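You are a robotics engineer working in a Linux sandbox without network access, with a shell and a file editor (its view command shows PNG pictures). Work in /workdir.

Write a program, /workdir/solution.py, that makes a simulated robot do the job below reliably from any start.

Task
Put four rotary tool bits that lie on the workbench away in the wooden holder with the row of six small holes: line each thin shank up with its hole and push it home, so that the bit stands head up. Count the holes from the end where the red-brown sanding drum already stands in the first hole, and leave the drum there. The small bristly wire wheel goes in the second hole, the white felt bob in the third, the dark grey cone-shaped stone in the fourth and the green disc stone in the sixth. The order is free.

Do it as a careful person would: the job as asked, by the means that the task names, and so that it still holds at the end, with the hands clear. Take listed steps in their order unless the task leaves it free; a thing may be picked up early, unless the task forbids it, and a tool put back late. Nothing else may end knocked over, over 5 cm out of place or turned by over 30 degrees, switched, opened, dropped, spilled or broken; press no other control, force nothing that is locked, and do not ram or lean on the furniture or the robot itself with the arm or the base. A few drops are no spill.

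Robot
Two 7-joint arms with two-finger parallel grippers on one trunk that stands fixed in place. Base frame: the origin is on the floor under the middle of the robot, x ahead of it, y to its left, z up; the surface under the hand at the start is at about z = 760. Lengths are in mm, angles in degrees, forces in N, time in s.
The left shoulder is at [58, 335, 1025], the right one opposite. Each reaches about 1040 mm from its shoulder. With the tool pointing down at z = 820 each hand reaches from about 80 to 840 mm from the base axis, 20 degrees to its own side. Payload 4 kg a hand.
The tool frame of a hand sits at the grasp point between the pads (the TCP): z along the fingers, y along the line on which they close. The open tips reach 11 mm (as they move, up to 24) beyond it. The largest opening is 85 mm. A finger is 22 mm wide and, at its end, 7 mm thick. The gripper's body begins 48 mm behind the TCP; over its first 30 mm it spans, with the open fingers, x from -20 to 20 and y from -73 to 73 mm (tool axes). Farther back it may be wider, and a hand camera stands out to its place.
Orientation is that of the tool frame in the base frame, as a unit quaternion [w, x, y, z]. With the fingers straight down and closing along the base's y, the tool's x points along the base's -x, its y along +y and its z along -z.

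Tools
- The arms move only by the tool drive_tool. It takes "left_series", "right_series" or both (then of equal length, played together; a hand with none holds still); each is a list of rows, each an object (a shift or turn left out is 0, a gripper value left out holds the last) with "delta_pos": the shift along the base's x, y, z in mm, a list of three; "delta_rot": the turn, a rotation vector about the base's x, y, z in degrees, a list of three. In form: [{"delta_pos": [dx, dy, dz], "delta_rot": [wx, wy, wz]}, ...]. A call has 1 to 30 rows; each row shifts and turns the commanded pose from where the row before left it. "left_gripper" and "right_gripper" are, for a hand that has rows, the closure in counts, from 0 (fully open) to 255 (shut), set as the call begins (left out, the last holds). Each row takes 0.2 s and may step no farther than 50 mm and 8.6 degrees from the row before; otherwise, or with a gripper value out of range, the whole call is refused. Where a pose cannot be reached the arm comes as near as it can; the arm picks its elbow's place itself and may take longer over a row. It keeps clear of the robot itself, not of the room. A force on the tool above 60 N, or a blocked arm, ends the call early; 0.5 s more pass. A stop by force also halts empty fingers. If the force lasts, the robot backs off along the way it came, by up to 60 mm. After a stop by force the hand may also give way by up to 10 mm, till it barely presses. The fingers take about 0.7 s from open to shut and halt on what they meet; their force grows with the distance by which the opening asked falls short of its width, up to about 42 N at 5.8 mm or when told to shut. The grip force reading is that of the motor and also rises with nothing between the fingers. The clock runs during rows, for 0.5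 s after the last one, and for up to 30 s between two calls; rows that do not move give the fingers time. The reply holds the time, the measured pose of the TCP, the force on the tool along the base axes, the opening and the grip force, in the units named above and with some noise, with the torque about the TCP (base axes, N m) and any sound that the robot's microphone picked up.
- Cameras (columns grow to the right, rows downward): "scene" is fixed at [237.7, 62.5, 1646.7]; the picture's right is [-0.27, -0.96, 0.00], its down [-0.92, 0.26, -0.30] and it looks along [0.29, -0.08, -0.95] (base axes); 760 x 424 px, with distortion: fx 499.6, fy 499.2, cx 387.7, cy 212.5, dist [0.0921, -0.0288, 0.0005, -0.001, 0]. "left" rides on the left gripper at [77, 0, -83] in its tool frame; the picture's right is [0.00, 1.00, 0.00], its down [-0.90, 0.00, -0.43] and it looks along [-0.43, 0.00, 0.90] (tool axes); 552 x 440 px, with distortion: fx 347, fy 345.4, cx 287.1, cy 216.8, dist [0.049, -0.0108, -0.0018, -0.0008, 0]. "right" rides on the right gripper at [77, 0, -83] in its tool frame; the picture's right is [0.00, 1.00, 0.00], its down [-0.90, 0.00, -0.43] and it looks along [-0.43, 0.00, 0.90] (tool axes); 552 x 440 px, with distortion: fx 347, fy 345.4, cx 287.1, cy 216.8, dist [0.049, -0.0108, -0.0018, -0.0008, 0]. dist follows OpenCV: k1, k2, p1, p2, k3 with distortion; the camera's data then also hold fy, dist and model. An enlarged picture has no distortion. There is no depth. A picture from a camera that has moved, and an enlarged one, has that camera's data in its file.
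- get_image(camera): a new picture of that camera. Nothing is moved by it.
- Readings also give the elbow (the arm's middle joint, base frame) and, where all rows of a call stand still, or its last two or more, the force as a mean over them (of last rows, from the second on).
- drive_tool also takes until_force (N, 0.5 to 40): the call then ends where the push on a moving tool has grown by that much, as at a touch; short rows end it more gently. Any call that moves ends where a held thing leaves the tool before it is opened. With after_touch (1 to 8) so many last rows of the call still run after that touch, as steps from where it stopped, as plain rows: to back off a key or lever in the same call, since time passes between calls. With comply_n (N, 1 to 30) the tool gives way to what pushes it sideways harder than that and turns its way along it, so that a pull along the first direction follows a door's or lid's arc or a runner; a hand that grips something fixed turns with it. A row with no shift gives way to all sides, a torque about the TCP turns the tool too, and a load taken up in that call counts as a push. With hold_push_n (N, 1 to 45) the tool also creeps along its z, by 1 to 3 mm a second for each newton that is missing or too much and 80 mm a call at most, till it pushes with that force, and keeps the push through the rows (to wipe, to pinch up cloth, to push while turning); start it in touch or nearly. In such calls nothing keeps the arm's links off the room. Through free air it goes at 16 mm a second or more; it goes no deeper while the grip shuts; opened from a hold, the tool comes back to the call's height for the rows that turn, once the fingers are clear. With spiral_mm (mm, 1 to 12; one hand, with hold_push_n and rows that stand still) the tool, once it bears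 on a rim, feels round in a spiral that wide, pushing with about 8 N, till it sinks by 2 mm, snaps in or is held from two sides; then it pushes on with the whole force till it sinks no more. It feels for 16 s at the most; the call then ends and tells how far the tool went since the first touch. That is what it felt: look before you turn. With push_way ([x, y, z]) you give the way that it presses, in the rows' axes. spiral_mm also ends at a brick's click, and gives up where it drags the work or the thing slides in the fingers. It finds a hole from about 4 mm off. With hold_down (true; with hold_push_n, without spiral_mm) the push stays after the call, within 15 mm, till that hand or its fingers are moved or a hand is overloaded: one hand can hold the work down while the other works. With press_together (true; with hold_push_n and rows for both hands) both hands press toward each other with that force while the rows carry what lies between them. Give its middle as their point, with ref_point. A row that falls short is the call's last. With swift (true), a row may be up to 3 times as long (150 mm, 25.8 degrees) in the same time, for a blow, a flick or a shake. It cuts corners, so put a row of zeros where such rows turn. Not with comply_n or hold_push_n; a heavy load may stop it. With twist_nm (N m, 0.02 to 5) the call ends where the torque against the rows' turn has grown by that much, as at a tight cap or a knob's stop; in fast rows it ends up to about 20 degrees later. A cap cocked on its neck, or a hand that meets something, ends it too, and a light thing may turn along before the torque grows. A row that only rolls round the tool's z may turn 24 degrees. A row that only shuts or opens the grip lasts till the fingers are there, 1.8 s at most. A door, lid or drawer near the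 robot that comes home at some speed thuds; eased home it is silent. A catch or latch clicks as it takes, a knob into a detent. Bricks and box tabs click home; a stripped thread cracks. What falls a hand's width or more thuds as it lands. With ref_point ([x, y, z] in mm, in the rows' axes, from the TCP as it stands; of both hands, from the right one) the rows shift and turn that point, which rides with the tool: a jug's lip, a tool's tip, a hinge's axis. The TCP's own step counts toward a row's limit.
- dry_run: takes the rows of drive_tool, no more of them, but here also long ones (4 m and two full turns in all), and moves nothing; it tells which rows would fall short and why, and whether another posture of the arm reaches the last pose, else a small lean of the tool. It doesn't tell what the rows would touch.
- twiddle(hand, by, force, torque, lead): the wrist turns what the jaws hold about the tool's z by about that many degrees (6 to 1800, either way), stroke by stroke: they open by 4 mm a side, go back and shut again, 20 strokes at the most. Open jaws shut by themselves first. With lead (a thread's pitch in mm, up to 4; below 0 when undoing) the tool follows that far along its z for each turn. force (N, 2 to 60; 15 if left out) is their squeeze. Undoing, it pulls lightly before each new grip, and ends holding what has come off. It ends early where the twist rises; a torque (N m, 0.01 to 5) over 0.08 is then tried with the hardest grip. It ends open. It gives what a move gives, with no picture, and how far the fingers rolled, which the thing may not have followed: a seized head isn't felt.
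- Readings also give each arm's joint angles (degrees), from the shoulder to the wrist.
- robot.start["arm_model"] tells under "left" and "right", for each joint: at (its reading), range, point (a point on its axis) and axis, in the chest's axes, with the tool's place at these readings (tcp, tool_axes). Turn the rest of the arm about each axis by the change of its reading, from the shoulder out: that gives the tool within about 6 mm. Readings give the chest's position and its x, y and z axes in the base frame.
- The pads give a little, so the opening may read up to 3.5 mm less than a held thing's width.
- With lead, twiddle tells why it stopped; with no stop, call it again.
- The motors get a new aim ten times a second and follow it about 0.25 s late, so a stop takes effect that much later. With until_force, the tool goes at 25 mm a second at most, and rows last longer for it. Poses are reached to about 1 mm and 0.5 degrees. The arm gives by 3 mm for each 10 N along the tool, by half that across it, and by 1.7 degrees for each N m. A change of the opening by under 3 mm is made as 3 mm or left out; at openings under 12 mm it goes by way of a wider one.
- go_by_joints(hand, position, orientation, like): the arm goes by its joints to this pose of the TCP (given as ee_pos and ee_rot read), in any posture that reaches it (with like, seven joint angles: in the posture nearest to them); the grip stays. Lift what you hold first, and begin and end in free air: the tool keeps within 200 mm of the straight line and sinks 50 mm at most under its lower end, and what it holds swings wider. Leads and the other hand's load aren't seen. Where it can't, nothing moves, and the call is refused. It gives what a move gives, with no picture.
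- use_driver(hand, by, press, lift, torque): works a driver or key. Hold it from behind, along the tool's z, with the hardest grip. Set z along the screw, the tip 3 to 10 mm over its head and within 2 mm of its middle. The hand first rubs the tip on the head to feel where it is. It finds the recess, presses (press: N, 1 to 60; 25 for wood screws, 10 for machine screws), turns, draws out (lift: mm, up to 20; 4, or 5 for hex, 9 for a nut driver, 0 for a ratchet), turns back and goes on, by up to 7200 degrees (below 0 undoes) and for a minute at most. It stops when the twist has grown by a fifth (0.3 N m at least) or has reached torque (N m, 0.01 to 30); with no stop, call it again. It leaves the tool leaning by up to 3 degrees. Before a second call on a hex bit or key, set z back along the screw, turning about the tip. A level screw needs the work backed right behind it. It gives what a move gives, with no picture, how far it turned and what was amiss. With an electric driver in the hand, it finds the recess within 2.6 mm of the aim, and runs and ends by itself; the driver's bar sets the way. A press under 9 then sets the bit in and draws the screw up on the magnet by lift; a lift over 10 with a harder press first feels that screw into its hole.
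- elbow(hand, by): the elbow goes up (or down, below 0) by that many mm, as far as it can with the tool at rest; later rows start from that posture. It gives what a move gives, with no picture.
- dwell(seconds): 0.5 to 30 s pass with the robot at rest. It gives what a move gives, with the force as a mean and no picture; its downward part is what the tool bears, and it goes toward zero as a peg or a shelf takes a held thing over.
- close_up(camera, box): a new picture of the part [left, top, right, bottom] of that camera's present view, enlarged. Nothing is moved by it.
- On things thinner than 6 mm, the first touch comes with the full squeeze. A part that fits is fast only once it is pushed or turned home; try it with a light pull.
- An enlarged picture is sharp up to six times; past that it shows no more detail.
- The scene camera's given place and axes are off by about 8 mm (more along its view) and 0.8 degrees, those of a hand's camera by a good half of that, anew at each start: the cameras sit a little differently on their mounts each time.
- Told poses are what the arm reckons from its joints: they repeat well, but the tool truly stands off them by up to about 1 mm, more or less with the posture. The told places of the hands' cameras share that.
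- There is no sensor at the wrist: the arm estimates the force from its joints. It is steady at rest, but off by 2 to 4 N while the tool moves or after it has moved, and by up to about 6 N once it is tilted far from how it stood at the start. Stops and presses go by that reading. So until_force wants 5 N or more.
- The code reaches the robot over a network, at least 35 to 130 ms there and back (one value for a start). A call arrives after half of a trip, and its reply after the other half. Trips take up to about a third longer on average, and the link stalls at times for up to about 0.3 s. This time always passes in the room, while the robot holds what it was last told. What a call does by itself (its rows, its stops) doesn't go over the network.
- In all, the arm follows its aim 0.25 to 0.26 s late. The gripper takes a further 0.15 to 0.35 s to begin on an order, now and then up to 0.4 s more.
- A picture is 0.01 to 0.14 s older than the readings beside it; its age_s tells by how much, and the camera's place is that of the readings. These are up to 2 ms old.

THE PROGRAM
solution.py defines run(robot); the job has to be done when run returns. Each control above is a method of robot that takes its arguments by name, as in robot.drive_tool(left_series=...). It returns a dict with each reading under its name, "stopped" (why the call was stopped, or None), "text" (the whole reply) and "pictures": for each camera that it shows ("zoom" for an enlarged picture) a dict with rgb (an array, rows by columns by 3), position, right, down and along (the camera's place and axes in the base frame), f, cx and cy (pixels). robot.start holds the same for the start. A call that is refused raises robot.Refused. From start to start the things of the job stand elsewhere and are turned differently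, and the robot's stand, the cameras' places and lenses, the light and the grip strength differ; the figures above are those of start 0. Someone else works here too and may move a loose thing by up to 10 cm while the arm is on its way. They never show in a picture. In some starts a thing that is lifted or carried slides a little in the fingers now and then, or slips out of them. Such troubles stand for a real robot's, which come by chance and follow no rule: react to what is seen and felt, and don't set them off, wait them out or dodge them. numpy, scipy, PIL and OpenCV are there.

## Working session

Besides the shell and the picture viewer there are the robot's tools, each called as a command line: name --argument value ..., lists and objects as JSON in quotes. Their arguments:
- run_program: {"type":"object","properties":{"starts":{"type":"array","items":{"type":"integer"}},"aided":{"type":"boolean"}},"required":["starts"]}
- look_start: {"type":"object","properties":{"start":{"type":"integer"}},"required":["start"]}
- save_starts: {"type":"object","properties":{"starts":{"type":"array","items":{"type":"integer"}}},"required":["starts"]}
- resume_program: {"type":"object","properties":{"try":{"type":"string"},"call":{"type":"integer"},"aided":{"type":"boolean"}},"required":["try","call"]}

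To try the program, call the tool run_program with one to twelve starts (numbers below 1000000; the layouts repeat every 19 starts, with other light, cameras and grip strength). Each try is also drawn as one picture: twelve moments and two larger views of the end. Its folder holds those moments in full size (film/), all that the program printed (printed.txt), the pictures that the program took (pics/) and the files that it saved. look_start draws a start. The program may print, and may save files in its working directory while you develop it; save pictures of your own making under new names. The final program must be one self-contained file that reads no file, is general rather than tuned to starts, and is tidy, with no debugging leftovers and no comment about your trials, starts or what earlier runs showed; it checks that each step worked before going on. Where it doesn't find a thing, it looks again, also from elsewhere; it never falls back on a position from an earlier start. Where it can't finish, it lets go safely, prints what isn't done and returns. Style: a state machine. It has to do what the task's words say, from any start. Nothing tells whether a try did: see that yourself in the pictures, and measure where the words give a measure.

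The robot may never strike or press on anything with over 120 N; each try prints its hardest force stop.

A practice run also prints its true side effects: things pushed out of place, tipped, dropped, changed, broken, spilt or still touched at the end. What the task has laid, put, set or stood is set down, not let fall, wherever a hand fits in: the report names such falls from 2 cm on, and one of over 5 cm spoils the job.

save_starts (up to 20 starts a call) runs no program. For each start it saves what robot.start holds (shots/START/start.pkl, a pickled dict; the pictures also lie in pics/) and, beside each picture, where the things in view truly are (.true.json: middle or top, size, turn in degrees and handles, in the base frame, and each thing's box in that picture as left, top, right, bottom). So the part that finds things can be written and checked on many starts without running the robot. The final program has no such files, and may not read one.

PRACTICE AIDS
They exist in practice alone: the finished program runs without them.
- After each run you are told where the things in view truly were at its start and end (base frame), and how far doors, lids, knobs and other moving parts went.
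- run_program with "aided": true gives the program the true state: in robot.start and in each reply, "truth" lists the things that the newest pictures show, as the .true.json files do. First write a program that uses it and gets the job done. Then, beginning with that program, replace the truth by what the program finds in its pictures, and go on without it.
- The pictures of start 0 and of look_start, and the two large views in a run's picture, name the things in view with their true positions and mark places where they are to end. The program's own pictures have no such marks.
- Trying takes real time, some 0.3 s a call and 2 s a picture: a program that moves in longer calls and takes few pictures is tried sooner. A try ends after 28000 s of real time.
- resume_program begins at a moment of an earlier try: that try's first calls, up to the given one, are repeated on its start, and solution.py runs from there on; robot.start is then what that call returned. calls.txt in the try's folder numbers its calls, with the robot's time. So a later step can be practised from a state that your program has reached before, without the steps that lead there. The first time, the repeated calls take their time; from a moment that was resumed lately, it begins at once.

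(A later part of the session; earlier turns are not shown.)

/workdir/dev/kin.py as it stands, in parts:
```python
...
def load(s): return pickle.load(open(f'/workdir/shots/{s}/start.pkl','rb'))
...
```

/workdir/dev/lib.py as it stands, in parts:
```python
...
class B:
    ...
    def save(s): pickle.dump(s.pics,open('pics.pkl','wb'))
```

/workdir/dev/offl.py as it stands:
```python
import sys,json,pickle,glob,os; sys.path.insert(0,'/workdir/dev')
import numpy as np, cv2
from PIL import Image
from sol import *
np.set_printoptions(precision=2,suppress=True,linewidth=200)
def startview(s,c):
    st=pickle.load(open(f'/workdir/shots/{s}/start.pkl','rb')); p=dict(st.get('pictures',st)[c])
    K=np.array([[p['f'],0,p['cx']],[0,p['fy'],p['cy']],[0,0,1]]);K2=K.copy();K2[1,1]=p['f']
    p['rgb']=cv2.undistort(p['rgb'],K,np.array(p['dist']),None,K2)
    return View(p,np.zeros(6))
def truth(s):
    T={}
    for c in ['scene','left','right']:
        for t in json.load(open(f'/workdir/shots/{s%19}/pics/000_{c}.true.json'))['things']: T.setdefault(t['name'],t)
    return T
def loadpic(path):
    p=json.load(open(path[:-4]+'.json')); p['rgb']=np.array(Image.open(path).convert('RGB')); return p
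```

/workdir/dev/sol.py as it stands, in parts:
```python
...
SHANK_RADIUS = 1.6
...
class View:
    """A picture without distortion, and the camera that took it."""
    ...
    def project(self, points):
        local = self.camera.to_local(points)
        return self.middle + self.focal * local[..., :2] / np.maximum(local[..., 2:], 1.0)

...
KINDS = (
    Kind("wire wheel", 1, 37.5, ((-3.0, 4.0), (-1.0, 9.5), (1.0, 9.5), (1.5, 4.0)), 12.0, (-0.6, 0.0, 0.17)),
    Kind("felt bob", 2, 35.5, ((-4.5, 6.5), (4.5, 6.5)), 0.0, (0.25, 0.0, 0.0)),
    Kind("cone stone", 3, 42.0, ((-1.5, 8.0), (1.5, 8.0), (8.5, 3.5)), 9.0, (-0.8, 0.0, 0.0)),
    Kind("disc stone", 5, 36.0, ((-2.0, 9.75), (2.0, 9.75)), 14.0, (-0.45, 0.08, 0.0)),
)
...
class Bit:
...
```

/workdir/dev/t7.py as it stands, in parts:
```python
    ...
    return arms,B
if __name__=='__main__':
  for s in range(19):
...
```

```bash
cd /workdir && grep -v close_up runs/012_start0/log.txt | sed 's/  */ /g; s/np.float64//g; s/drive //' | cut -c1-190 | sed -n '16,135p'
```

```text
30 t37.8 l 2 {} [597.6 201. 884.6] [-70. 45.] gap 85.3 F [-1.8 -2.2 -1.7] J [-35 48 -42 100 -28 32 100] 
32 t40.8 l 8 {} [625.1 88.2 898.5] [-20. 52.] gap 85.3 F [-0.1 -1.8 1.1] J [ 36 32 16 109 -74 5 67] 
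35 t43.1 l 7 {} [520.7 39.8 884.7] [20. 44.] gap 85.3 F [ 1.3 -1.4 0.4] J [ 60 38 8 106 -115 -44 53] 
36 t44.3 l 3 {} [521.4 39.7 856.6] [20. 44.] gap 85.3 F [-0.2 -0.4 1. ] J [ 61 42 9 107 -112 -42 48] 
38 t45.5 l 2 {} [520.6 39.9 885.1] [20. 44.] gap 85.3 F [ 0.9 -0.1 0.2] J [ 60 38 7 106 -114 -44 52] 
40 t47.2 l 5 {} [557.6 -14.3 884.1] [50. 44.] gap 85.3 F [ 0.7 -0.9 1.8] J [ 58 57 6 63 -140 -78 61] 
41 t48.3 l 3 {} [558.7 -13.9 857. ] [50. 44.] gap 85.3 F [ 0.4 -0.5 2.4] J [ 58 59 5 64 -139 -76 59] 
43 t49.6 l 2 {} [558.3 -13.8 884.8] [50. 44.] gap 85.3 F [0.5 0.2 1.8] J [ 57 57 5 63 -139 -78 60] 
45 t52.2 l 10 {} [677.9 76.3 892.9] [-10. 79.] gap 85.3 F [-0.8 0. 1.2] J [ 5 55 -44 61 -137 -67 143] 
 cal 45 (Holder(first_hole=array([641.04, 179.89, 782.54]), direction=(-90.11977361487969)), {'left': array([-0.41, -4.43, 4.02, 0.14, 0.34, 0.54]), 'right': array([ 1.6 , 3.2 , 1.5 , 0.15, 
48 t55.0 l 9 {} [ 444.9 -56.2 1057.5] [ 0. 77.] gap 85.3 F [-0.6 -1.4 1.1] J [ 26 34 -47 70 -144 -82 110] 
 fit cone stone 1 [570.2 -2.38 780.18] az 0 el 10 ['0.84 0.68']
 fit wire wheel 1 [462.09 27.91 780.97] az 165 el -74 ['0.90 0.48']
 fit disc stone 1 [ 613.01 -118.48 780.92] az 0 el 16 ['0.89 0.73']
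 fit felt bob 1 [520.59 97.8 779.65] az -89 el -8 ['0.89 0.58']
60 t59.9 l 6 {} [392.4 30.8 917.7] [ 0. 77.] gap 85.3 F [ 0.8 -0.9 1.3] J [ 16 29 -46 106 -140 -53 98] 
 fit wire wheel 1 [465.04 24.86 780.62] az 7 el -74 ['0.81 0.66']
63 dry left hand would fall short: row 13, 14, 15, 16, 17, 18, 19 (row 13: joint 6, 7 at its end (1 is at the shoulder); short by 3.0 mm and 6.0 degrees; another posture of the arm reaches t
65 t66.9 l 28 {} [441.8 8.8 887.7] [-150. 100.] gap 85.3 F [0.3 0.8 2.5] J [ 38 34 -11 93 -160 -53 -90] 
 fit wire wheel 2 [463.68 25.51 796.74] az 43 el 86 ['0.91 0.44', '0.92 0.02']
67 dry left hand would fall short: row 14, 15, 16, 17, 18, 19 (row 14: joint 5, 7 at its end (1 is at the shoulder); short by 0.0 mm and 7.0 degrees; another posture of the arm reaches the l
69 t75.4 l 28 {} [466.4 25.4 892.8] [ 0. 90.] gap 85.3 F [0.6 0.2 0.9] J [ 3 54 -68 86 -129 -76 104] 
 offset [-0. -0.49 0. ] 0.91 0.01
71 t77.1 l 1 {'left_gripper': 162} [466.4 25.4 892.9] [ 0. 90.] gap 30.9 F [0.6 0.1 0.9] J [ 3 54 -68 86 -129 -76 104] 
72 t78.3 l 3 {} [465.9 24.6 858. ] [ 0. 90.] gap 30.9 F [ 0. -0.5 1.5] J [ 3 56 -66 88 -127 -72 102] 
73 t81.0 l 11 {'until_force': 6.0} [465.4 24.4 817.8] [ 0. 90.] gap 30.9 F [-0.2 -1.2 1.5] J [ 4 60 -64 90 -123 -68 100] 
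74 t82.8 l 6 {'until_force': 6.0} [465.9 24.8 813.7] [ 0. 90.] gap 30.9 F [-0.7 -0.7 1.8] J [ 4 60 -63 90 -123 -67 100] 
75 t84.1 l 1 {'left_gripper': 255} [465.8 24.8 813.7] [ 0. 90.] gap 18.4 F [-0.7 -0.6 2. ] J [ 4 60 -63 90 -123 -67 100] 
76 t85.7 l 5 {} [466.3 24.5 843.8] [ 0. 90.] gap 18.4 F [-0.9 -0.7 0.2] J [ 4 58 -65 89 -126 -70 101] 
77 t86.7 l 2 {} [466.8 24.7 884.1] [ 0. 90.] gap 18.4 F [-0.3 -1.2 1.3] J [ 3 55 -68 86 -129 -74 104] 
79 t90.7 l 13 {} [643.6 146.8 899.4] [90. 90.] gap 18.4 F [-0.3 -1. 1.3] J [ -2 56 -49 59 -141 -80 51] 
81 t96.3 r 25 {} [525.8 15.3 919.2] [-175. 119.] gap 85.3 F [-1.6 -0.1 0.1] J [ 9 50 -67 97 81 68 84] 
82 t98.3 r 7 {} [525.6 135.3 859.4] [-175. 119.] gap 85.3 F [-1.5 -0.2 -0.3] J [ 27 61 -60 80 85 71 82] 
84 t101.9 l 11 {'until_force': 6.0} [643.8 147.4 845.4] [90. 90.] gap 18.4 F [-1.2 -0.6 1.2] J [ -2 60 -48 63 -138 -73 49] 
85 t102.8 l 2 {} [643.7 147.2 845.3] [90. 90.] gap 18.4 F [-1.2 -0.6 1.3] J [ -2 60 -48 63 -138 -73 49] 
## view ((14.0), (35.0)) 0.5561824440956116 [ 0.58 -0.19 -0. ]
87 t105.5 r 9 {} [587.4 52.2 909.2] [-120. 146.] gap 85.3 F [-0.5 -1.6 -1.9] J [-16 61 -66 108 134 16 102] 
## view ((7.0), (35.0)) 0.6137207746505737 [-0.59 -0.1 0. ]
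## seen [ 1.62 -3.05 -0.03] [ 3.58 -3.73 8.23] 1.1091720630334114
89 t107.0 l 2 {} [641.8 149.8 845.9] [90. 90.] gap 18.4 F [-0.5 -0.6 1.7] J [ -3 59 -48 65 -138 -71 48] 
## view ((7.0), (35.0)) 0.6114089488983154 [-0.54 -0.04 -0. ]
91 t109.8 r 9 {} [526.1 135.1 859. ] [-175. 119.] gap 85.3 F [-2.3 0. 0.1] J [ 26 61 -60 80 85 71 82] 
## view ((15.0), (35.0)) 0.5446755290031433 [ 0.29 -0.44 -0. ]
## seen [-0.48 -0.39 -0.01] [ 2.41 -1.17 8.76] 0.5462955884497335
93 t111.0 l 2 {} [642.8 150.9 845.7] [90. 91.] gap 18.4 F [ 0.3 -1.3 1.8] J [ -3 59 -48 64 -138 -72 49] 
## view ((14.0), (35.0)) 0.5635557174682617 [ 0.16 -0.48 0. ]
95 t113.9 r 9 {} [587.6 51.7 908.9] [-120. 145.] gap 85.3 F [-0.8 -1.9 -0.5] J [-16 60 -65 108 134 16 102] 
## view ((7.0), (35.0)) 0.6006845235824585 [-0.76 -0.18 0. ]
## seen [ 0.2 0.09 -0. ] [ 2.96 -0.55 8.47] 0.23649123167762823
97 t115.3 l 2 {} [642.7 150.8 845.4] [90. 91.] gap 18.4 F [ 0. -0.9 1. ] J [ -3 59 -48 64 -138 -72 49] 
## view ((7.0), (35.0)) 0.6020364761352539 [-0.76 -0.23 0. ]
99 t118.2 r 9 {} [525.9 135.2 859.2] [-175. 120.] gap 85.3 F [-1.7 -0.4 -0.5] J [ 27 61 -59 80 85 70 82] 
## view ((15.0), (35.0)) 0.5902324914932251 [ 0.22 -0.44 -0. ]
## seen [-0.12 -0.2 0. ] [ 2.86 -0.71 8.48] 0.17621320315447894
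101 t119.5 l 2 {} [642.7 150.5 845.3] [90. 91.] gap 18.4 F [-1.1 -1. 0.4] J [ -3 59 -48 64 -138 -72 49] 
102 t120.6 l 3 {} [642.7 150.3 842.4] [90. 91.] gap 18.4 F [-0.6 -0.6 1.6] J [ -3 59 -48 64 -138 -72 49] 
## at 6.0 [-2.88 1.24 -0. ]
103 t121.8 l 3 {} [640.3 151.9 840.4] [90. 91.] gap 18.4 F [ 0.7 -1.1 1.5] J [ -3 59 -48 65 -138 -71 48] 
## at 4.0 [-0.56 -0.29 -0. ]
104 t122.8 l 2 {} [640.2 150.9 839.3] [90. 91.] gap 18.4 F [0.6 0.6 1.5] J [ -3 59 -48 65 -138 -71 48] 
## at 2.5 [-0.46 0.71 -0. ]
105 t126.7 l 17 {'until_force': 6.0} [640.3 151.3 818.7] [90. 91.] gap 18.4 F [1. 0. 6.1] J [ -3 61 -47 67 -137 -69 48] 
## touched False -18.217705318745516 [ 0.64 -0.39 -18.22] [1.0, 0.0, 6.1]
106 t128.1 l 4 {'until_force': 14.0} [640.6 151.1 818.6] [90. 91.] gap 18.4 F [-0.9 0.8 10.8] J [ -3 61 -47 66 -137 -69 48] 
## pushed False -18.32482018478447 [-0.9, 0.8, 10.8]
107 t129.7 l 1 {'left_gripper': 162} [640.3 151.3 818.6] [90. 91.] gap 31.3 F [ 1.6 -0.1 1. ] J [ -3 61 -47 66 -137 -69 48] 
108 t131.4 l 6 {} [639.7 151.6 846.9] [90. 91.] gap 31.3 F [-1.4 -1.3 0.8] J [ -3 59 -48 65 -138 -72 48] 
110 t133.5 r 7 {} [526.1 15.4 919.6] [-175. 120.] gap 85.3 F [-1.9 0.2 -0.1] J [ 9 48 -65 97 80 66 84] 
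112 t139.1 r 25 {} [ 429.6 -431.2 1010.5] [20. 75.] gap 85.3 F [-1.1 0.2 0. ] J [-80 14 -68 109 6 54 32] 
113 t140.1 l 2 {} [639.7 151.8 885.2] [90. 91.] gap 31.3 F [ 0.7 -0.3 0.6] J [ -3 57 -50 62 -140 -76 50] 
114 t141.6 l 1 {'left_gripper': 0} [639.8 151.7 885.2] [90. 91.] gap 85.3 F [ 0.8 -0.3 0.9] J [ -3 57 -50 62 -140 -76 50] 
116 t143.3 l 5 {} [612.3 96.4 944.5] [60. 82.] gap 85.3 F [-0.9 -2. 1.9] J [ 7 53 -52 59 -132 -87 70] 
 fit wire wheel 1 [640.46 147.54 780.61] az -87 el -75 ['0.78 0.73']
120 t147.7 l 15 {} [629.4 152.1 914.7] [150. 114.] gap 85.3 F [ 0.2 -2.2 -0.2] J [ -14 40 -46 94 -140 -37 -17] 
 fit wire wheel 2 [640.67 148.4 801.77] az -34 el 86 ['0.91 0.45', '0.89 0.09']
123 t154.8 l 22 {} [643.9 146.2 896.2] [-60. 90.] gap 85.3 F [-0.9 0.2 1.7] J [ 6 51 -27 60 -159 -73 -150] 
124 t155.7 l 2 {} [643.9 146. 896.2] [-60. 90.] gap 85.3 F [-0.9 0.3 1.6] J [ 6 51 -27 60 -159 -73 -150] 
 offset [-0.67 1.18 0. ] 0.93 0.08
126 t157.4 l 1 {'left_gripper': 162} [643.9 146.1 896.2] [-60. 90.] gap 31.6 F [-0.9 0.3 1.6] J [ 6 51 -27 60 -159 -73 -150] 
127 t158.6 l 3 {} [643.3 146.9 860.9] [-60. 90.] gap 31.6 F [ 0.7 -0.1 1.4] J [ 6 53 -26 63 -158 -69 -151] 
128 t161.3 l 11 {'until_force': 6.0} [643.7 147.4 821.2] [-60. 90.] gap 31.6 F [ 0.4 -0.3 2.6] J [ 6 55 -25 65 -157 -64 -152] 
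129 t163.1 l 6 {'until_force': 6.0} [643.5 147.1 816.4] [-60. 90.] gap 31.6 F [ 0.8 -1.1 0.9] J [ 6 56 -25 66 -157 -63 -152] 
130 t164.5 l 1 {'left_gripper': 255} [643.5 147.2 816.5] [-60. 90.] gap 18.4 F [ 1. -0.9 1.1] J [ 6 56 -25 66 -157 -63 -152] 
131 t166.0 l 5 {} [643.5 147. 846.5] [-60. 90.] gap 18.4 F [-0.2 -0.1 0.8] J [ 6 54 -26 64 -157 -67 -151] 
132 t167.7 l 2 {} [643.4 147.1 885.3] [-60. 90.] gap 18.4 F [ 0.2 -0.9 1.7] J [ 6 52 -27 61 -158 -72 -150] 
133 dry left hand would fall short: row 5, 6, 7, 8, 9, 10, 11, 12, 13, 14, 15, 16, 17, 18, 19 (row 5: joint 5, 7 at its end (1 is at the shoulder); short by 1.0 mm and 4.0 degrees; another p
135 t174.2 l 28 {} [643.3 144.5 901.6] [90. 90.] gap 18.4 F [ 0.3 -0.3 0.1] J [ -5 62 -66 58 -126 -87 44] 
136 t175.1 l 2 {} [643.4 144.5 901.8] [90. 90.] gap 18.4 F [ 0.3 -0.4 0.2] J [ -5 62 -66 58 -126 -87 44] 
138 t180.8 r 25 {} [525.8 15.9 919.3] [-175. 120.] gap 85.3 F [-1.7 -0.3 -0.6] J [ 9 49 -66 97 80 67 84] 
139 t182.7 r 7 {} [526. 134.9 858.7] [-175. 120.] gap 85.3 F [-1.3 -0.1 -1.2] J [ 27 60 -58 81 84 70 82] 
141 t185.7 l 11 {'until_force': 6.0} [643.6 144.5 848.1] [90. 90.] gap 18.4 F [ 1.7 -0.6 0.9] J [ -6 66 -64 62 -124 -81 42] 
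142 t186.7 l 2 {} [643.6 144.5 848.1] [90. 90.] gap 18.4 F [ 1.7 -0.6 0.8] J [ -6 66 -64 62 -124 -81 42] 
## view ((14.0), (35.0)) 0.46297308802604675 [ 0.55 -0.2 -0. ]
144 t189.4 r 9 {} [587. 51.8 908.8] [-120. 145.] gap 85.3 F [-0.2 -1.4 -1.6] J [-16 60 -65 108 136 16 100] 
## view ((7.0), (35.0)) 0.5974767208099365 [-0.39 0.27 -0. ]
## seen [ 1.86 -2.71 0.12] [ 7.2 -5.93 11.28] 4.225559634973296
146 t191.5 l 2 {} [643. 146.7 848.6] [90. 90.] gap 18.4 F [ 0.9 -1.3 1.2] J [ -4 68 -65 56 -126 -86 46] 
## view ((7.0), (35.0)) 0.5712447166442871 [-0.63 0.29 -0. ]
148 t194.2 r 9 {} [525.8 135. 858.9] [-175. 120.] gap 85.3 F [-0.7 0.3 -0.2] J [ 27 60 -58 81 84 69 82] 
## view ((13.0), (35.0)) 0.5601593852043152 [ 0.08 -0.24 0. ]
## seen [ 0.34 0.71 -0.01] [ 2.49 -3.36 11.5 ] 0.5998233146148365
150 t195.5 l 2 {} [643.3 146.9 849.1] [90. 90.] gap 18.4 F [ 0.1 -1. 0.9] J [ -4 68 -64 56 -126 -86 46] 
## view ((13.0), (35.0)) 0.5698115825653076 [ 0.13 -0.26 0. ]
152 t198.4 r 9 {} [587.7 51.4 908.7] [-120. 146.] gap 85.3 F [-0.8 -1.5 -0.9] J [-16 60 -64 108 138 15 98] 
## view ((7.0), (35.0)) 0.5737133622169495 [-0.83 0.06 0. ]
## seen [ 0.39 0.01 -0. ] [ 2.95 -2.99 11.68] 0.503075154311964
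154 t199.8 l 2 {} [643.3 146.5 848.8] [90. 90.] gap 18.4 F [-0.6 -1.2 1.1] J [ -4 68 -64 57 -125 -86 45] 
## view ((7.0), (35.0)) 0.5839024782180786 [-0.81 -0.03 -0. ]
156 t202.5 r 9 {} [525.5 135.3 858.8] [-175. 119.] gap 85.3 F [-1.6 0. 0. ] J [ 28 59 -56 80 82 68 82] 
## view ((13.0), (35.0)) 0.5744739174842834 [ 0.34 -0.18 -0. ]
## seen [-0.24 -0.48 0. ] [ 3. -3.53 11.49] 0.10906150143148327
158 t203.8 l 2 {} [643.3 146.3 848.7] [90. 90.] gap 18.4 F [ 0.2 -0.6 1.2] J [ -4 68 -64 57 -125 -86 45] 
159 t205.0 l 3 {} [643.2 146.6 845.7] [90. 90.] gap 18.4 F [-0.9 -0.1 0.7] J [ -4 68 -64 57 -125 -85 45] 
## at 6.0 [-2.92 3.36 -0. ]
160 t206.3 l 3 {} [641.1 149.3 843.6] [90. 90.] gap 18.4 F [-0.7 0.2 1.1] J [ -5 68 -64 58 -125 -85 45] 
## at 4.0 [-0.9 0.73 -0. ]
161 t207.3 l 2 {} [639.9 149.6 842.4] [90. 90.] gap 18.4 F [-0.7 -0.4 1.1] J [ -5 68 -64 58 -125 -85 45] 
## at 2.5 [ 0.38 0.35 -0. ]
162 t209.9 l 17 {'until_force': 6.0} [640.1 149.2 833.4] [90. 90.] gap 18.4 F [-0.6 -1.4 2.3] J [ -5 68 -64 59 -125 -84 44] stopped in row 10 (left hand): the force on the tool changed by as
## touched True -3.8057397003805136 [-0.1 -0.83 -3.81] [-0.6, -1.4, 2.3]
```

View /workdir/runs/012_start0/film.png

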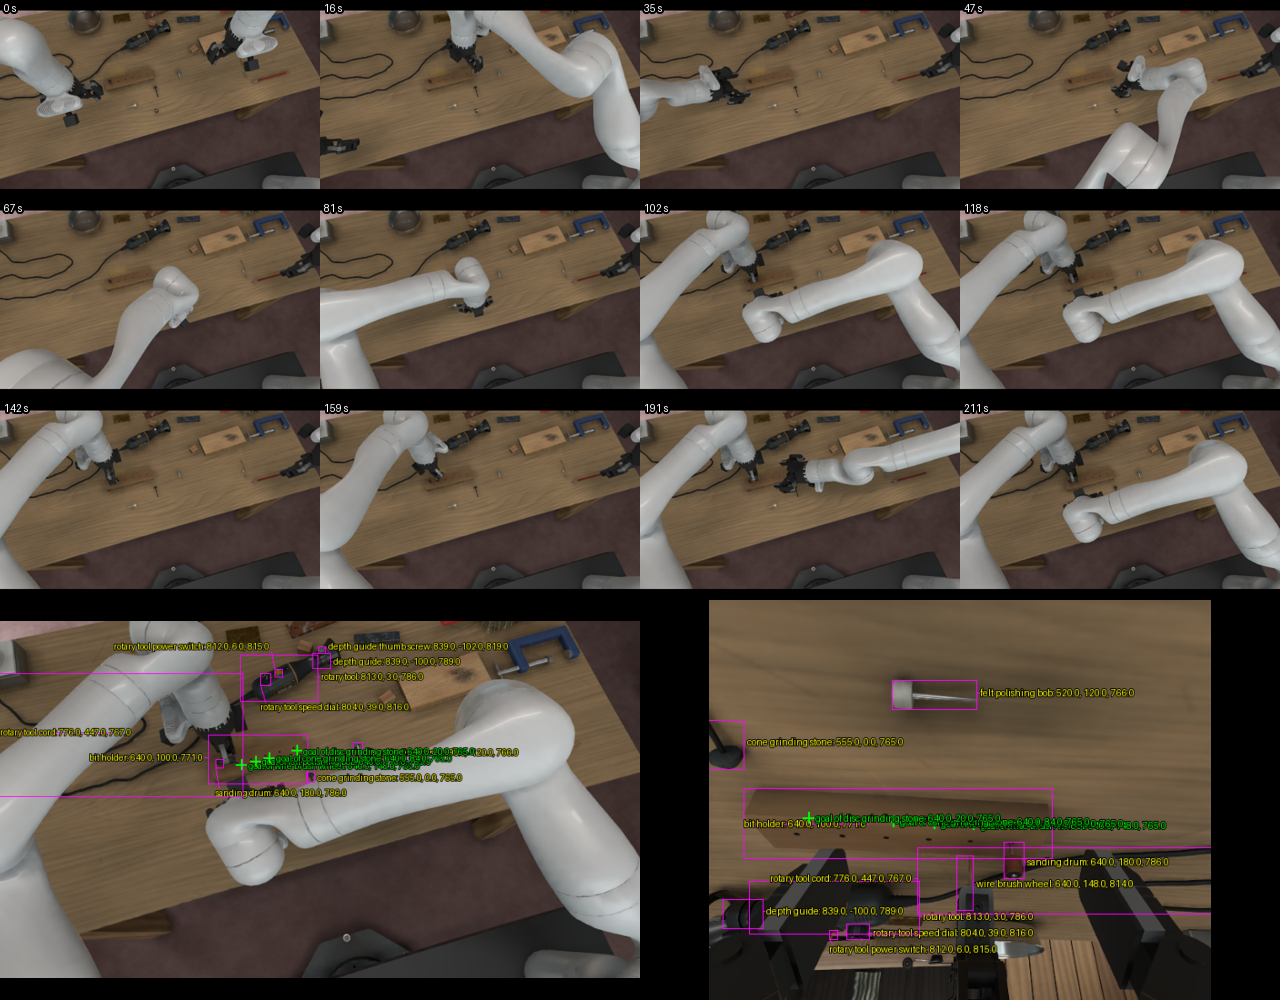

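```bash
cd /workdir/dev && cat > shk.py <<'E'
from offl import *
def mkview(r):
    a=r['cam'][1]; return View(dict(rgb=r['rgb'],position=r['cam'][0],right=a[:,0],down=a[:,1],along=a[:,2],f=r['f'],cx=r['mid'][0],cy=r['mid'][1]),np.zeros(6))
def kind_of(h): return [k for k in KINDS if k.hole==h][0]
def overlay(r,n=None,size=(300,440)):
    v=mkview(r); b=Bit(kind_of(r['kind']),r['head'],r['axis']); n=r['res'][0] if n is None else n
    im=np.clip(r['rgb']*1.4,0,255).astype(np.uint8).copy()
    for d in np.arange(r['stretch'][0],r['stretch'][1]+.1,3.0):
        p=b.head-d*b.axis; p=p-n*(n@(p-v.camera.position))
        for s in (-1,1): 
            q=v.project(p+s*n*SHANK_RADIUS); cv2.circle(im,(int(q[0]*16),int(q[1]*16)),16,(0,255,0),-1,cv2.LINE_AA,4)
    h,w=im.shape[:2]; im=im[:size[1],w//2-size[0]//2:w//2+size[0]//2]
    if v.camera.axes[2,1]>0: im=im[::-1,::-1].copy()
    im=np.pad(im,((0,size[1]-im.shape[0]),(0,0),(0,0)))
    cv2.putText(im,'%d %.2f'%(r['n'],r['res'][1]),(3,14),0,0.5,(255,255,0))
    return im
if __name__=='__main__':
    R=pickle.load(open(sys.argv[1]+'/shank.pkl','rb')); idx=[int(i) for i in sys.argv[2:]] or range(len(R))
    ims=[overlay(R[i]) for i in idx]
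    while len(ims)>6 and len(ims)%6: ims.append(ims[0]*0)
    Image.fromarray(np.vstack([np.hstack(ims[i:i+6]) for i in range(0,len(ims),6)])).save('/workdir/my/shk.png')
E
python shk.py ../runs/012_start0 0 1 2 3 8 9
cat > ../solution.py <<'E'
import sys; sys.path.insert(0,'/workdir/dev')
from sol import *
np.set_printoptions(precision=2,suppress=True,linewidth=200)
def run(robot):
    R=dict(robot.start)
    def pos(): return np.array(R['left_ee_pos'])
    def drive(rows,**k):
        r=robot.drive_tool(left_series=[{'delta_pos':list(map(float,d))} for d in rows],**k); R.update(r); return r
    c=np.array([642.7-2.86,150.5+0.75]); rim=845.3-8.48-1.2
    Z=np.zeros(3)
    for off in [(0,0),(.5,0),(-.5,0),(0,.5),(0,-.5),(.8,0),(-.8,0),(0,.8),(0,-.8),(1.1,0),(-1.1,0),(0,1.1),(0,-1.1),(.7,.7),(-.7,.7),(.7,-.7),(-.7,-.7)]:
        g=c+off; errs=[]
        d=np.append(g,rim+8)-pos(); drive([d/3]*3+[Z])
        for h in (7,6,5,4,3,2,1):
            drive([np.append(g,rim+h)-pos()]); errs.append(np.linalg.norm(pos()[:2]-g))
        p0=pos()
        r=drive([[0,0,-1]]*7,until_force=5)
        print(off,'errs',np.array(errs),'pre',p0[:2]-c,'%.1f'%(p0[2]-rim),'end',pos()[:2]-c,'%.1f'%(pos()[2]-rim),bool(r['stopped']),r['left_contact_force'])
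        drive([[0,0,(rim+8-pos()[2])/3]]*3)
E
```

```text
(no output)
```

View /workdir/my/shk.png

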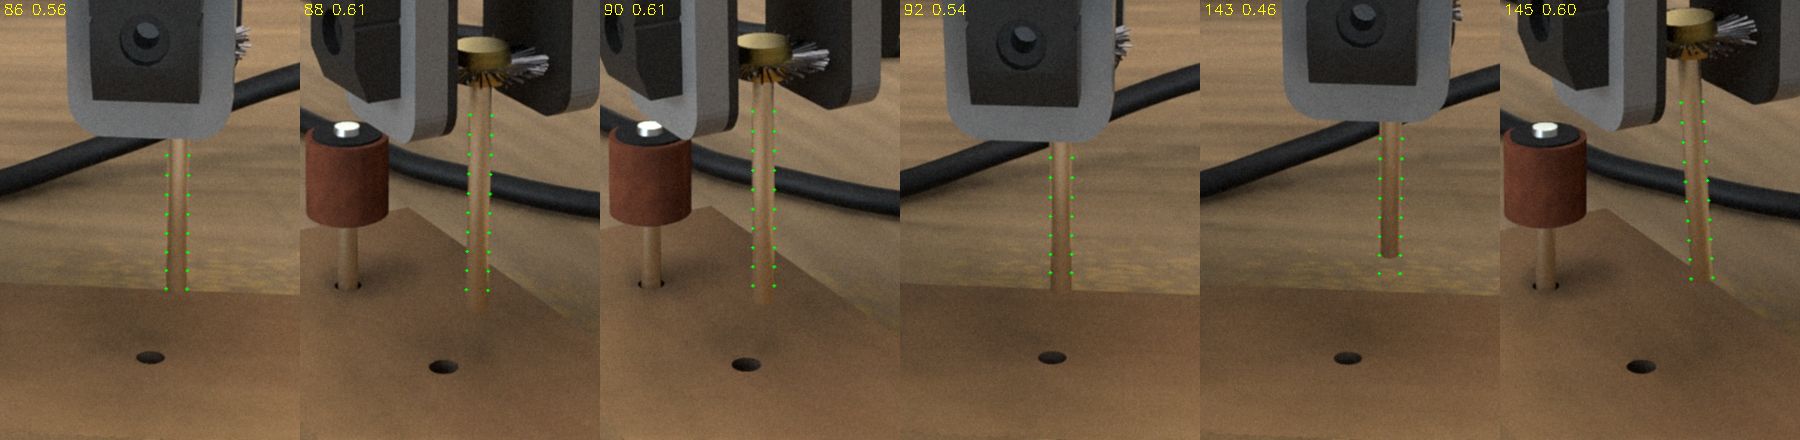

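resume_program --try "012_start0" --call 101 --aided true

```text
start 0: the program ran to its end; ended at 285 s after 170 calls; force stops 0; side effects: bit wire is still touched; picture: runs/013_start0/film.png
truly, at the start (base frame, mm): wire brush wheel middle [463.0, 25.0, 779.0], turned -126.0 degrees; bit holder second hole top [640.0, 148.0, 765.0], turned -90.0 degrees; felt polishing bob middle [520.0, 120.0, 766.0], turned 0.0 degrees; bit holder third hole top [640.0, 116.0, 765.0], turned -90.0 degrees; cone grinding stone middle [555.0, 0.0, 765.0], turned -90.0 degrees; bit holder fourth hole top [640.0, 84.0, 765.0], turned -90.0 degrees; disc grinding stone middle [598.0, -120.0, 766.0], turned -90.0 degrees; bit holder sixth hole top [640.0, 20.0, 765.0], turned -90.0 degrees; sanding drum middle [640.0, 180.0, 786.0], turned -90.0 degrees; bit holder middle [640.0, 100.0, 771.0], turned -90.0 degrees; engraving burr middle [529.0, -400.0, 762.0], turned -90.0 degrees; wood scrap middle [705.0, -220.0, 769.0], turned -70.0 degrees; drill bit middle [571.0, -410.0, 761.0], turned -90.0 degrees; pine offcut middle [710.0, -360.0, 769.0], turned -87.0 degrees; pencil middle [480.0, -500.0, 764.0], turned -90.0 degrees; depth guide thumb screw middle [839.0, -102.0, 819.0], turned to 0.0 degrees (shut 0.0, open 180.0)
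truly, at the end (base frame, mm): wire brush wheel middle [640.0, 148.0, 810.0], turned -37.0 degrees; bit holder second hole top [640.0, 148.0, 765.0], turned -90.0 degrees; felt polishing bob middle [520.0, 120.0, 766.0], turned 0.0 degrees; bit holder third hole top [640.0, 116.0, 765.0], turned -90.0 degrees; cone grinding stone middle [555.0, 0.0, 765.0], turned -90.0 degrees; bit holder fourth hole top [640.0, 84.0, 765.0], turned -90.0 degrees; disc grinding stone middle [598.0, -120.0, 766.0], turned -90.0 degrees; bit holder sixth hole top [640.0, 20.0, 765.0], turned -90.0 degrees; sanding drum middle [640.0, 180.0, 786.0], turned -90.0 degrees; bit holder middle [640.0, 100.0, 771.0], turned -90.0 degrees; rotary tool speed dial middle [804.0, 39.0, 816.0], turned to 120.0 degrees (shut 0.0, open 180.0); rotary tool power switch middle [812.0, 6.0, 815.0], slid to 0.0 (shut 0.0, open 13.0); rotary tool middle [813.0, 3.0, 786.0], turned -166.0 degrees; depth guide thumb screw middle [839.0, -102.0, 819.0], turned to 0.0 degrees (shut 0.0, open 180.0); depth guide middle [839.0, -100.0, 789.0], turned -166.0 degrees; rotary tool cord middle [776.0, 447.0, 767.0]
truly, parts that move: depth guide thumb screw turns from 0 (shut) to 180 (open) degrees: 0 at the start, 0 to 0 on the way, 0 at the end; rotary tool power switch slides from 0 (shut) to 13 (open) mm: 0 at the start, 0 to 0 on the way, 0 at the end; rotary tool speed dial turns from 0 (shut) to 180 (open) degrees: 120 at the start, 120 to 120 on the way, 120 at the end; shaft lock button slides from 0 (shut) to 3 (open) mm: -0 at the start, -0 to -0 on the way, -0 at the end; g clamp screw bar turns from 0 (shut) to -200 (open) degrees: 0 at the start, 0 to 0 on the way, 0 at the end; g clamp pad slides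 from -39 (shut) to 39 (open) mm: 0 at the start, 0 to 0 on the way, 0 at the end
(0, 0) errs [0.98 0.8  0.56 0.86 0.98 0.38 1.28] pre [ 0.56 -1.15] 1.1 end [ 0.46 -0.95] -0.1 True [-0.3, -0.7, 2.7]
(0.5, 0) errs [0.82 0.34 0.44 1.16 0.25 0.6  0.54] pre [-0.04  0.05] 1.3 end [ 0.46 -0.05] -5.5 False [0.3, 0.1, 1.7]
(-0.5, 0) errs [0.15 0.35 0.35 0.36 0.17 0.69 0.64] pre [-0.04 -0.45] 0.3 end [-0.14 -0.05] -6.5 False [0.2, -1.6, 0.1]
(0, 0.5) errs [0.29 0.88 0.37 0.42 0.9  0.21 0.08] pre [0.06 0.45] 1.0 end [-0.24  0.65] -6.4 False [-0.7, -0.5, 1.5]
(0, -0.5) errs [0.39 0.42 0.3  0.26 0.36 1.49 1.16] pre [ 0.16 -1.65] 1.1 end [ 0.16 -1.85] -0.2 True [0.1, -0.2, 1.2]
(0.8, 0) errs [0.48 0.84 0.85 0.52 0.63 0.36 0.51] pre [0.36 0.25] 1.7 end [ 0.26 -0.15] -5.6 False [0.0, -0.8, 0.8]
(-0.8, 0) errs [0.38 0.38 0.95 0.86 0.64 0.64 0.66] pre [-1.44  0.15] 1.1 end [-1.04  0.05] -0.1 True [1.5, -1.0, 2.1]
(0, 0.8) errs [0.36 0.38 0.57 0.65 0.88 0.48 0.5 ] pre [0.36 1.15] 1.2 end [0.16 1.15] -0.0 True [0.5, -0.8, 2.3]
(0, -0.8) errs [1.18 0.69 0.95 0.74 0.99 0.58 0.44] pre [ 0.26 -1.15] 1.1 end [-0.14 -1.15] -0.0 True [1.1, -1.0, 1.5]
(1.1, 0) errs [0.44 0.56 0.56 0.56 1.36 0.61 0.86] pre [1.76 0.55] 0.8 end [1.56 0.15] 0.1 True [-0.4, 0.6, 2.1]
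(-1.1, 0) errs [0.16 0.84 0.74 1.14 0.92 0.76 1.01] pre [-1.64 -0.85] 1.3 end [-1.44 -0.85] -0.0 True [0.5, -0.5, 3.7]
(0, 1.1) errs [0.56 0.58 0.92 0.79 1.24 0.79 0.64] pre [-0.54  1.45] 0.9 end [-0.64  0.65] -6.5 False [-0.5, -0.4, 0.9]
(0, -1.1) errs [1.05 0.45 0.36 0.45 0.57 0.45 0.45] pre [ 0.06 -0.65] 0.3 end [ 0.26 -0.75] 0.2 True [-0.8, 0.0, 2.1]
(0.7, 0.7) errs [0.25 0.38 0.92 0.38 0.3  0.44 0.3 ] pre [0.96 0.85] 1.8 end [0.86 0.55] -0.0 True [0.4, -0.9, 1.8]
(-0.7, 0.7) errs [0.67 0.85 0.61 0.66 0.48 0.88 0.57] pre [-0.54  1.25] 0.9 end [-0.44  1.15] -0.0 True [-1.1, -0.4, 1.1]
(0.7, -0.7) errs [0.3  1.1  0.55 0.16 0.06 0.82 0.08] pre [ 0.76 -0.75] 1.0 end [ 1.06 -0.65] -0.0 True [-0.7, 0.2, 2.6]
(-0.7, -0.7) errs [0.66 0.78 0.61 0.46 0.66 0.6  0.71] pre [-0.04 -0.45] 0.1 end [ 0.16 -0.55] -0.4 True [0.3, -0.3, 2.3]
```

```bash
cd /workdir && cat > solution.py <<'E'
import sys; sys.path.insert(0,'/workdir/dev')
from sol import *
np.set_printoptions(precision=2,suppress=True,linewidth=200)
def run(robot):
    R=dict(robot.start)
    def pos(): return np.array(R['left_ee_pos'])
    def drive(rows,**k):
        r=robot.drive_tool(left_series=[{'delta_pos':list(map(float,d))} for d in rows],**k); R.update(r); return r
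    c=np.array([642.7-2.86,150.5+0.75]); rim=845.3-8.48-1.2
    Z=np.zeros(3)
    offs=[(1.3,0),(-1.3,0),(0,1.3),(0,-1.3),(1,1),(-1,1),(1,-1),(-1,-1)]
    for mode,off in [('slide',o) for o in offs]+[('spiral',o) for o in offs[:5]]:
        g=c+off
        d=np.append(g,rim+8)-pos(); drive([d/3]*3+[Z])
        d=np.append(g,rim+2)-pos(); drive([d/3]*3+[Z])
        r=drive([[0,0,-1]]*7,until_force=5); out=[f'{pos()-[*c,rim]}']
        if r['stopped'] and mode=='slide':
            for k in range(5):
                e=np.append(c-pos()[:2],0)
                drive([[0,0,-.7]]+[e*1.3/3]*3+[Z]); mid=pos()-[*c,rim]; f=R['left_contact_force'][2]
                r=drive([[0,0,-1]]*5,until_force=5); out.append(f'{mid} f{f} {pos()[2]-rim:.1f}')
                if not r['stopped']: break
        elif r['stopped']:
            t=R['time']; r=drive([Z]*2,hold_push_n=10,spiral_mm=2.5,push_way=[0,0,-1]); out.append(f"{pos()-[*c,rim]} {r['left_contact_force']} {r['time']-t:.1f}s {r['stopped']}")
            if off==offs[0]: print(r['text'][:330])
        print(mode,' | '.join(out))
        drive([[0,0,(rim+8-pos()[2])/5]]*5)
E
```

```text
(no output)
```

resume_program --try "012_start0" --call 101

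```text
start 0: the program ran to its end; ended at 273 s after 73 calls; force stops 0; side effects: bit wire is still touched; picture: runs/014_start0/film.png
truly, at the start (base frame, mm): wire brush wheel middle [463.0, 25.0, 779.0], turned -126.0 degrees; bit holder second hole top [640.0, 148.0, 765.0], turned -90.0 degrees; felt polishing bob middle [520.0, 120.0, 766.0], turned 0.0 degrees; bit holder third hole top [640.0, 116.0, 765.0], turned -90.0 degrees; cone grinding stone middle [555.0, 0.0, 765.0], turned -90.0 degrees; bit holder fourth hole top [640.0, 84.0, 765.0], turned -90.0 degrees; disc grinding stone middle [598.0, -120.0, 766.0], turned -90.0 degrees; bit holder sixth hole top [640.0, 20.0, 765.0], turned -90.0 degrees; sanding drum middle [640.0, 180.0, 786.0], turned -90.0 degrees; bit holder middle [640.0, 100.0, 771.0], turned -90.0 degrees; engraving burr middle [529.0, -400.0, 762.0], turned -90.0 degrees; wood scrap middle [705.0, -220.0, 769.0], turned -70.0 degrees; drill bit middle [571.0, -410.0, 761.0], turned -90.0 degrees; pine offcut middle [710.0, -360.0, 769.0], turned -87.0 degrees; pencil middle [480.0, -500.0, 764.0], turned -90.0 degrees; depth guide thumb screw middle [839.0, -102.0, 819.0], turned to 0.0 degrees (shut 0.0, open 180.0)
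truly, at the end (base frame, mm): wire brush wheel middle [640.0, 143.0, 809.0], turned -38.0 degrees; bit holder second hole top [635.0, 140.0, 765.0], turned -90.0 degrees; felt polishing bob middle [520.0, 120.0, 766.0], turned 0.0 degrees; bit holder third hole top [635.0, 108.0, 765.0], turned -90.0 degrees; cone grinding stone middle [555.0, 0.0, 765.0], turned -90.0 degrees; bit holder fourth hole top [634.0, 76.0, 765.0], turned -90.0 degrees; disc grinding stone middle [598.0, -120.0, 766.0], turned -90.0 degrees; bit holder sixth hole top [634.0, 12.0, 765.0], turned -90.0 degrees; sanding drum middle [636.0, 170.0, 786.0], turned -90.0 degrees; bit holder middle [635.0, 92.0, 771.0], turned -90.0 degrees; rotary tool speed dial middle [804.0, 39.0, 816.0], turned to 120.0 degrees (shut 0.0, open 180.0); rotary tool power switch middle [812.0, 6.0, 815.0], slid to 0.0 (shut 0.0, open 13.0); rotary tool middle [813.0, 3.0, 786.0], turned -166.0 degrees; depth guide middle [839.0, -100.0, 789.0], turned -166.0 degrees; depth guide thumb screw middle [839.0, -102.0, 819.0], turned to 0.0 degrees (shut 0.0, open 180.0); rotary tool cord middle [776.0, 447.0, 767.0]
truly, parts that move: depth guide thumb screw turns from 0 (shut) to 180 (open) degrees: 0 at the start, 0 to 0 on the way, 0 at the end; rotary tool speed dial turns from 0 (shut) to 180 (open) degrees: 120 at the start, 120 to 120 on the way, 120 at the end; rotary tool power switch slides from 0 (shut) to 13 (open) mm: 0 at the start, 0 to 0 on the way, 0 at the end
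slide [ 1.76 -0.15 -0.12] | [-0.94  0.25 -1.12] f0.4 -5.9
slide [-1.74  0.05 -4.32]
slide [ 0.26  2.25 -0.12] | [-0.94 -1.65 -1.12] f0.8 -5.7
slide [-0.04 -0.75 -0.02] | [-0.74  0.35 -1.32] f1.8 -6.2
slide [ 1.86  1.05 -0.02] | [-1.44 -0.35 -1.42] f1.2 -6.2
slide [-1.14  1.55  0.08] | [ 0.66 -0.05 -0.02] f3.5 -0.0 | [-0.14 -0.25  0.08] f3.4 -1.1 | [-0.24 -0.25 -0.62] f0.5 -5.6
slide [ 1.46 -0.65 -0.02] | [-0.54 -0.15 -0.62] f1.4 -5.8
slide [-0.64 -1.05  0.08] | [ 0.36  1.05 -0.92] f0.7 -5.4
time: 211.9
left_ee_pos: [635.4, 153.2, 818.3]
left_ee_rot: [0.006, 0.708, 0.706, -0.001]
left_contact_force: [-0.2, -0.3, 1.7]
left_mean force: [-0.49, 0.21, 8.01]
left_ft_torque: [0.28, -0.03, -0.11]
left_finger_gap: 18.4
left_finger_force: 41.7
left_joint angles: [-4.2, 60.8, -48.8, 68.1, -135.6, -68.8, 46.3]
left_elbow: [422
spiral [1.06 0.05 0.08] | [ -4.44   1.95 -17.32] [-0.2, -0.3, 1.7] 9.2s stopped in row 2 (left hand): it sank and bears again, or is held from two sides; the commanded pose is now the measured one
spiral [-0.74  0.35 -0.22] | [ 0.06  3.05 -0.82] [-2.4, -2.3, 10.4] 17.2s None
spiral [-0.34  1.35 -0.42] | [ 1.46  3.25 -2.92] [-1.2, -1.5, 8.5] 17.2s None
spiral [ 0.66 -1.65 -2.72]
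spiral [ 0.56  1.05 -2.72]
```

```bash
cd /workdir && grep -v close_up runs/012_start0/log.txt | sed 's/  */ /g; s/np.float64//g; s/drive //; s/gap 85.3 F \[[^]]*\]//' | cut -c1-220 | sed -n '1,16p'
```

```text
1 t1.3 l 1 {'left_gripper': 0} [ 489.2 237.2 1036.6] [180. 90.]  J [-20 26 -49 84 19 78 150] 
2 t2.0 r 1 {'right_gripper': 0} [ 497.2 -220.3 1053.8] [180. 90.]  J [-21 30 -60 80 26 84 143] 
4 t7.1 l 22 {} [ 430.6 430.8 1009.4] [-20. 75.]  J [-37 6 -14 110 -11 54 48] 
6 t9.1 r 6 {} [ 569.6 -60. 1056.6] [-180. 81.]  J [ 14 52 -49 32 33 110 140] 
8 dry right hand would fall short: row 9, 10 (row 9: joint 7 at its end (1 is at the shoulder); short by 15.0 mm and 6.0 degrees; another posture of the arm reaches the last pose)
10 t16.1 r 30 {} [614.3 20.8 930.3] [-55. 96.]  J [ 27 56 -7 39 0 86 -87] 
11 t18.2 r 8 {} [625.2 39.3 901.4] [-110. 100.]  J [ 32 52 4 53 -10 69 -137] 
14 t21.9 r 14 {} [604.4 93.4 902.1] [-20. 63.]  J [ 51 52 4 58 25 62 -79] 
17 t23.7 r 4 {} [521. 122.9 885.1] [-20. 44.]  J [ 74 52 18 74 39 55 -106] 
18 t24.9 r 3 {} [520.5 123. 857. ] [-20. 44.]  J [ 74 55 19 75 39 53 -108] 
20 t26.1 r 2 {} [521.7 122.6 884.9] [-20. 45.]  J [ 74 52 18 74 38 55 -106] 
22 t28.7 r 9 {} [673.4 99.9 893.1] [30. 79.]  J [ 27 67 -40 30 40 79 -16] 
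25 t32.9 r 16 {} [ 429.5 -431.4 1010.9] [20. 75.]  J [-83 17 -73 109 10 54 28] 
27 t35.4 l 9 {} [597.6 200.5 884.3] [-70. 45.]  J [-35 48 -41 100 -28 32 100] 
28 t36.5 l 3 {} [597.6 200.9 856.3] [-70. 45.]  J [-35 52 -42 101 -28 29 102] 
30 t37.8 l 2 {} [597.6 201. 884.6] [-70. 45.]  J [-35 48 -42 100 -28 32 100] 
```

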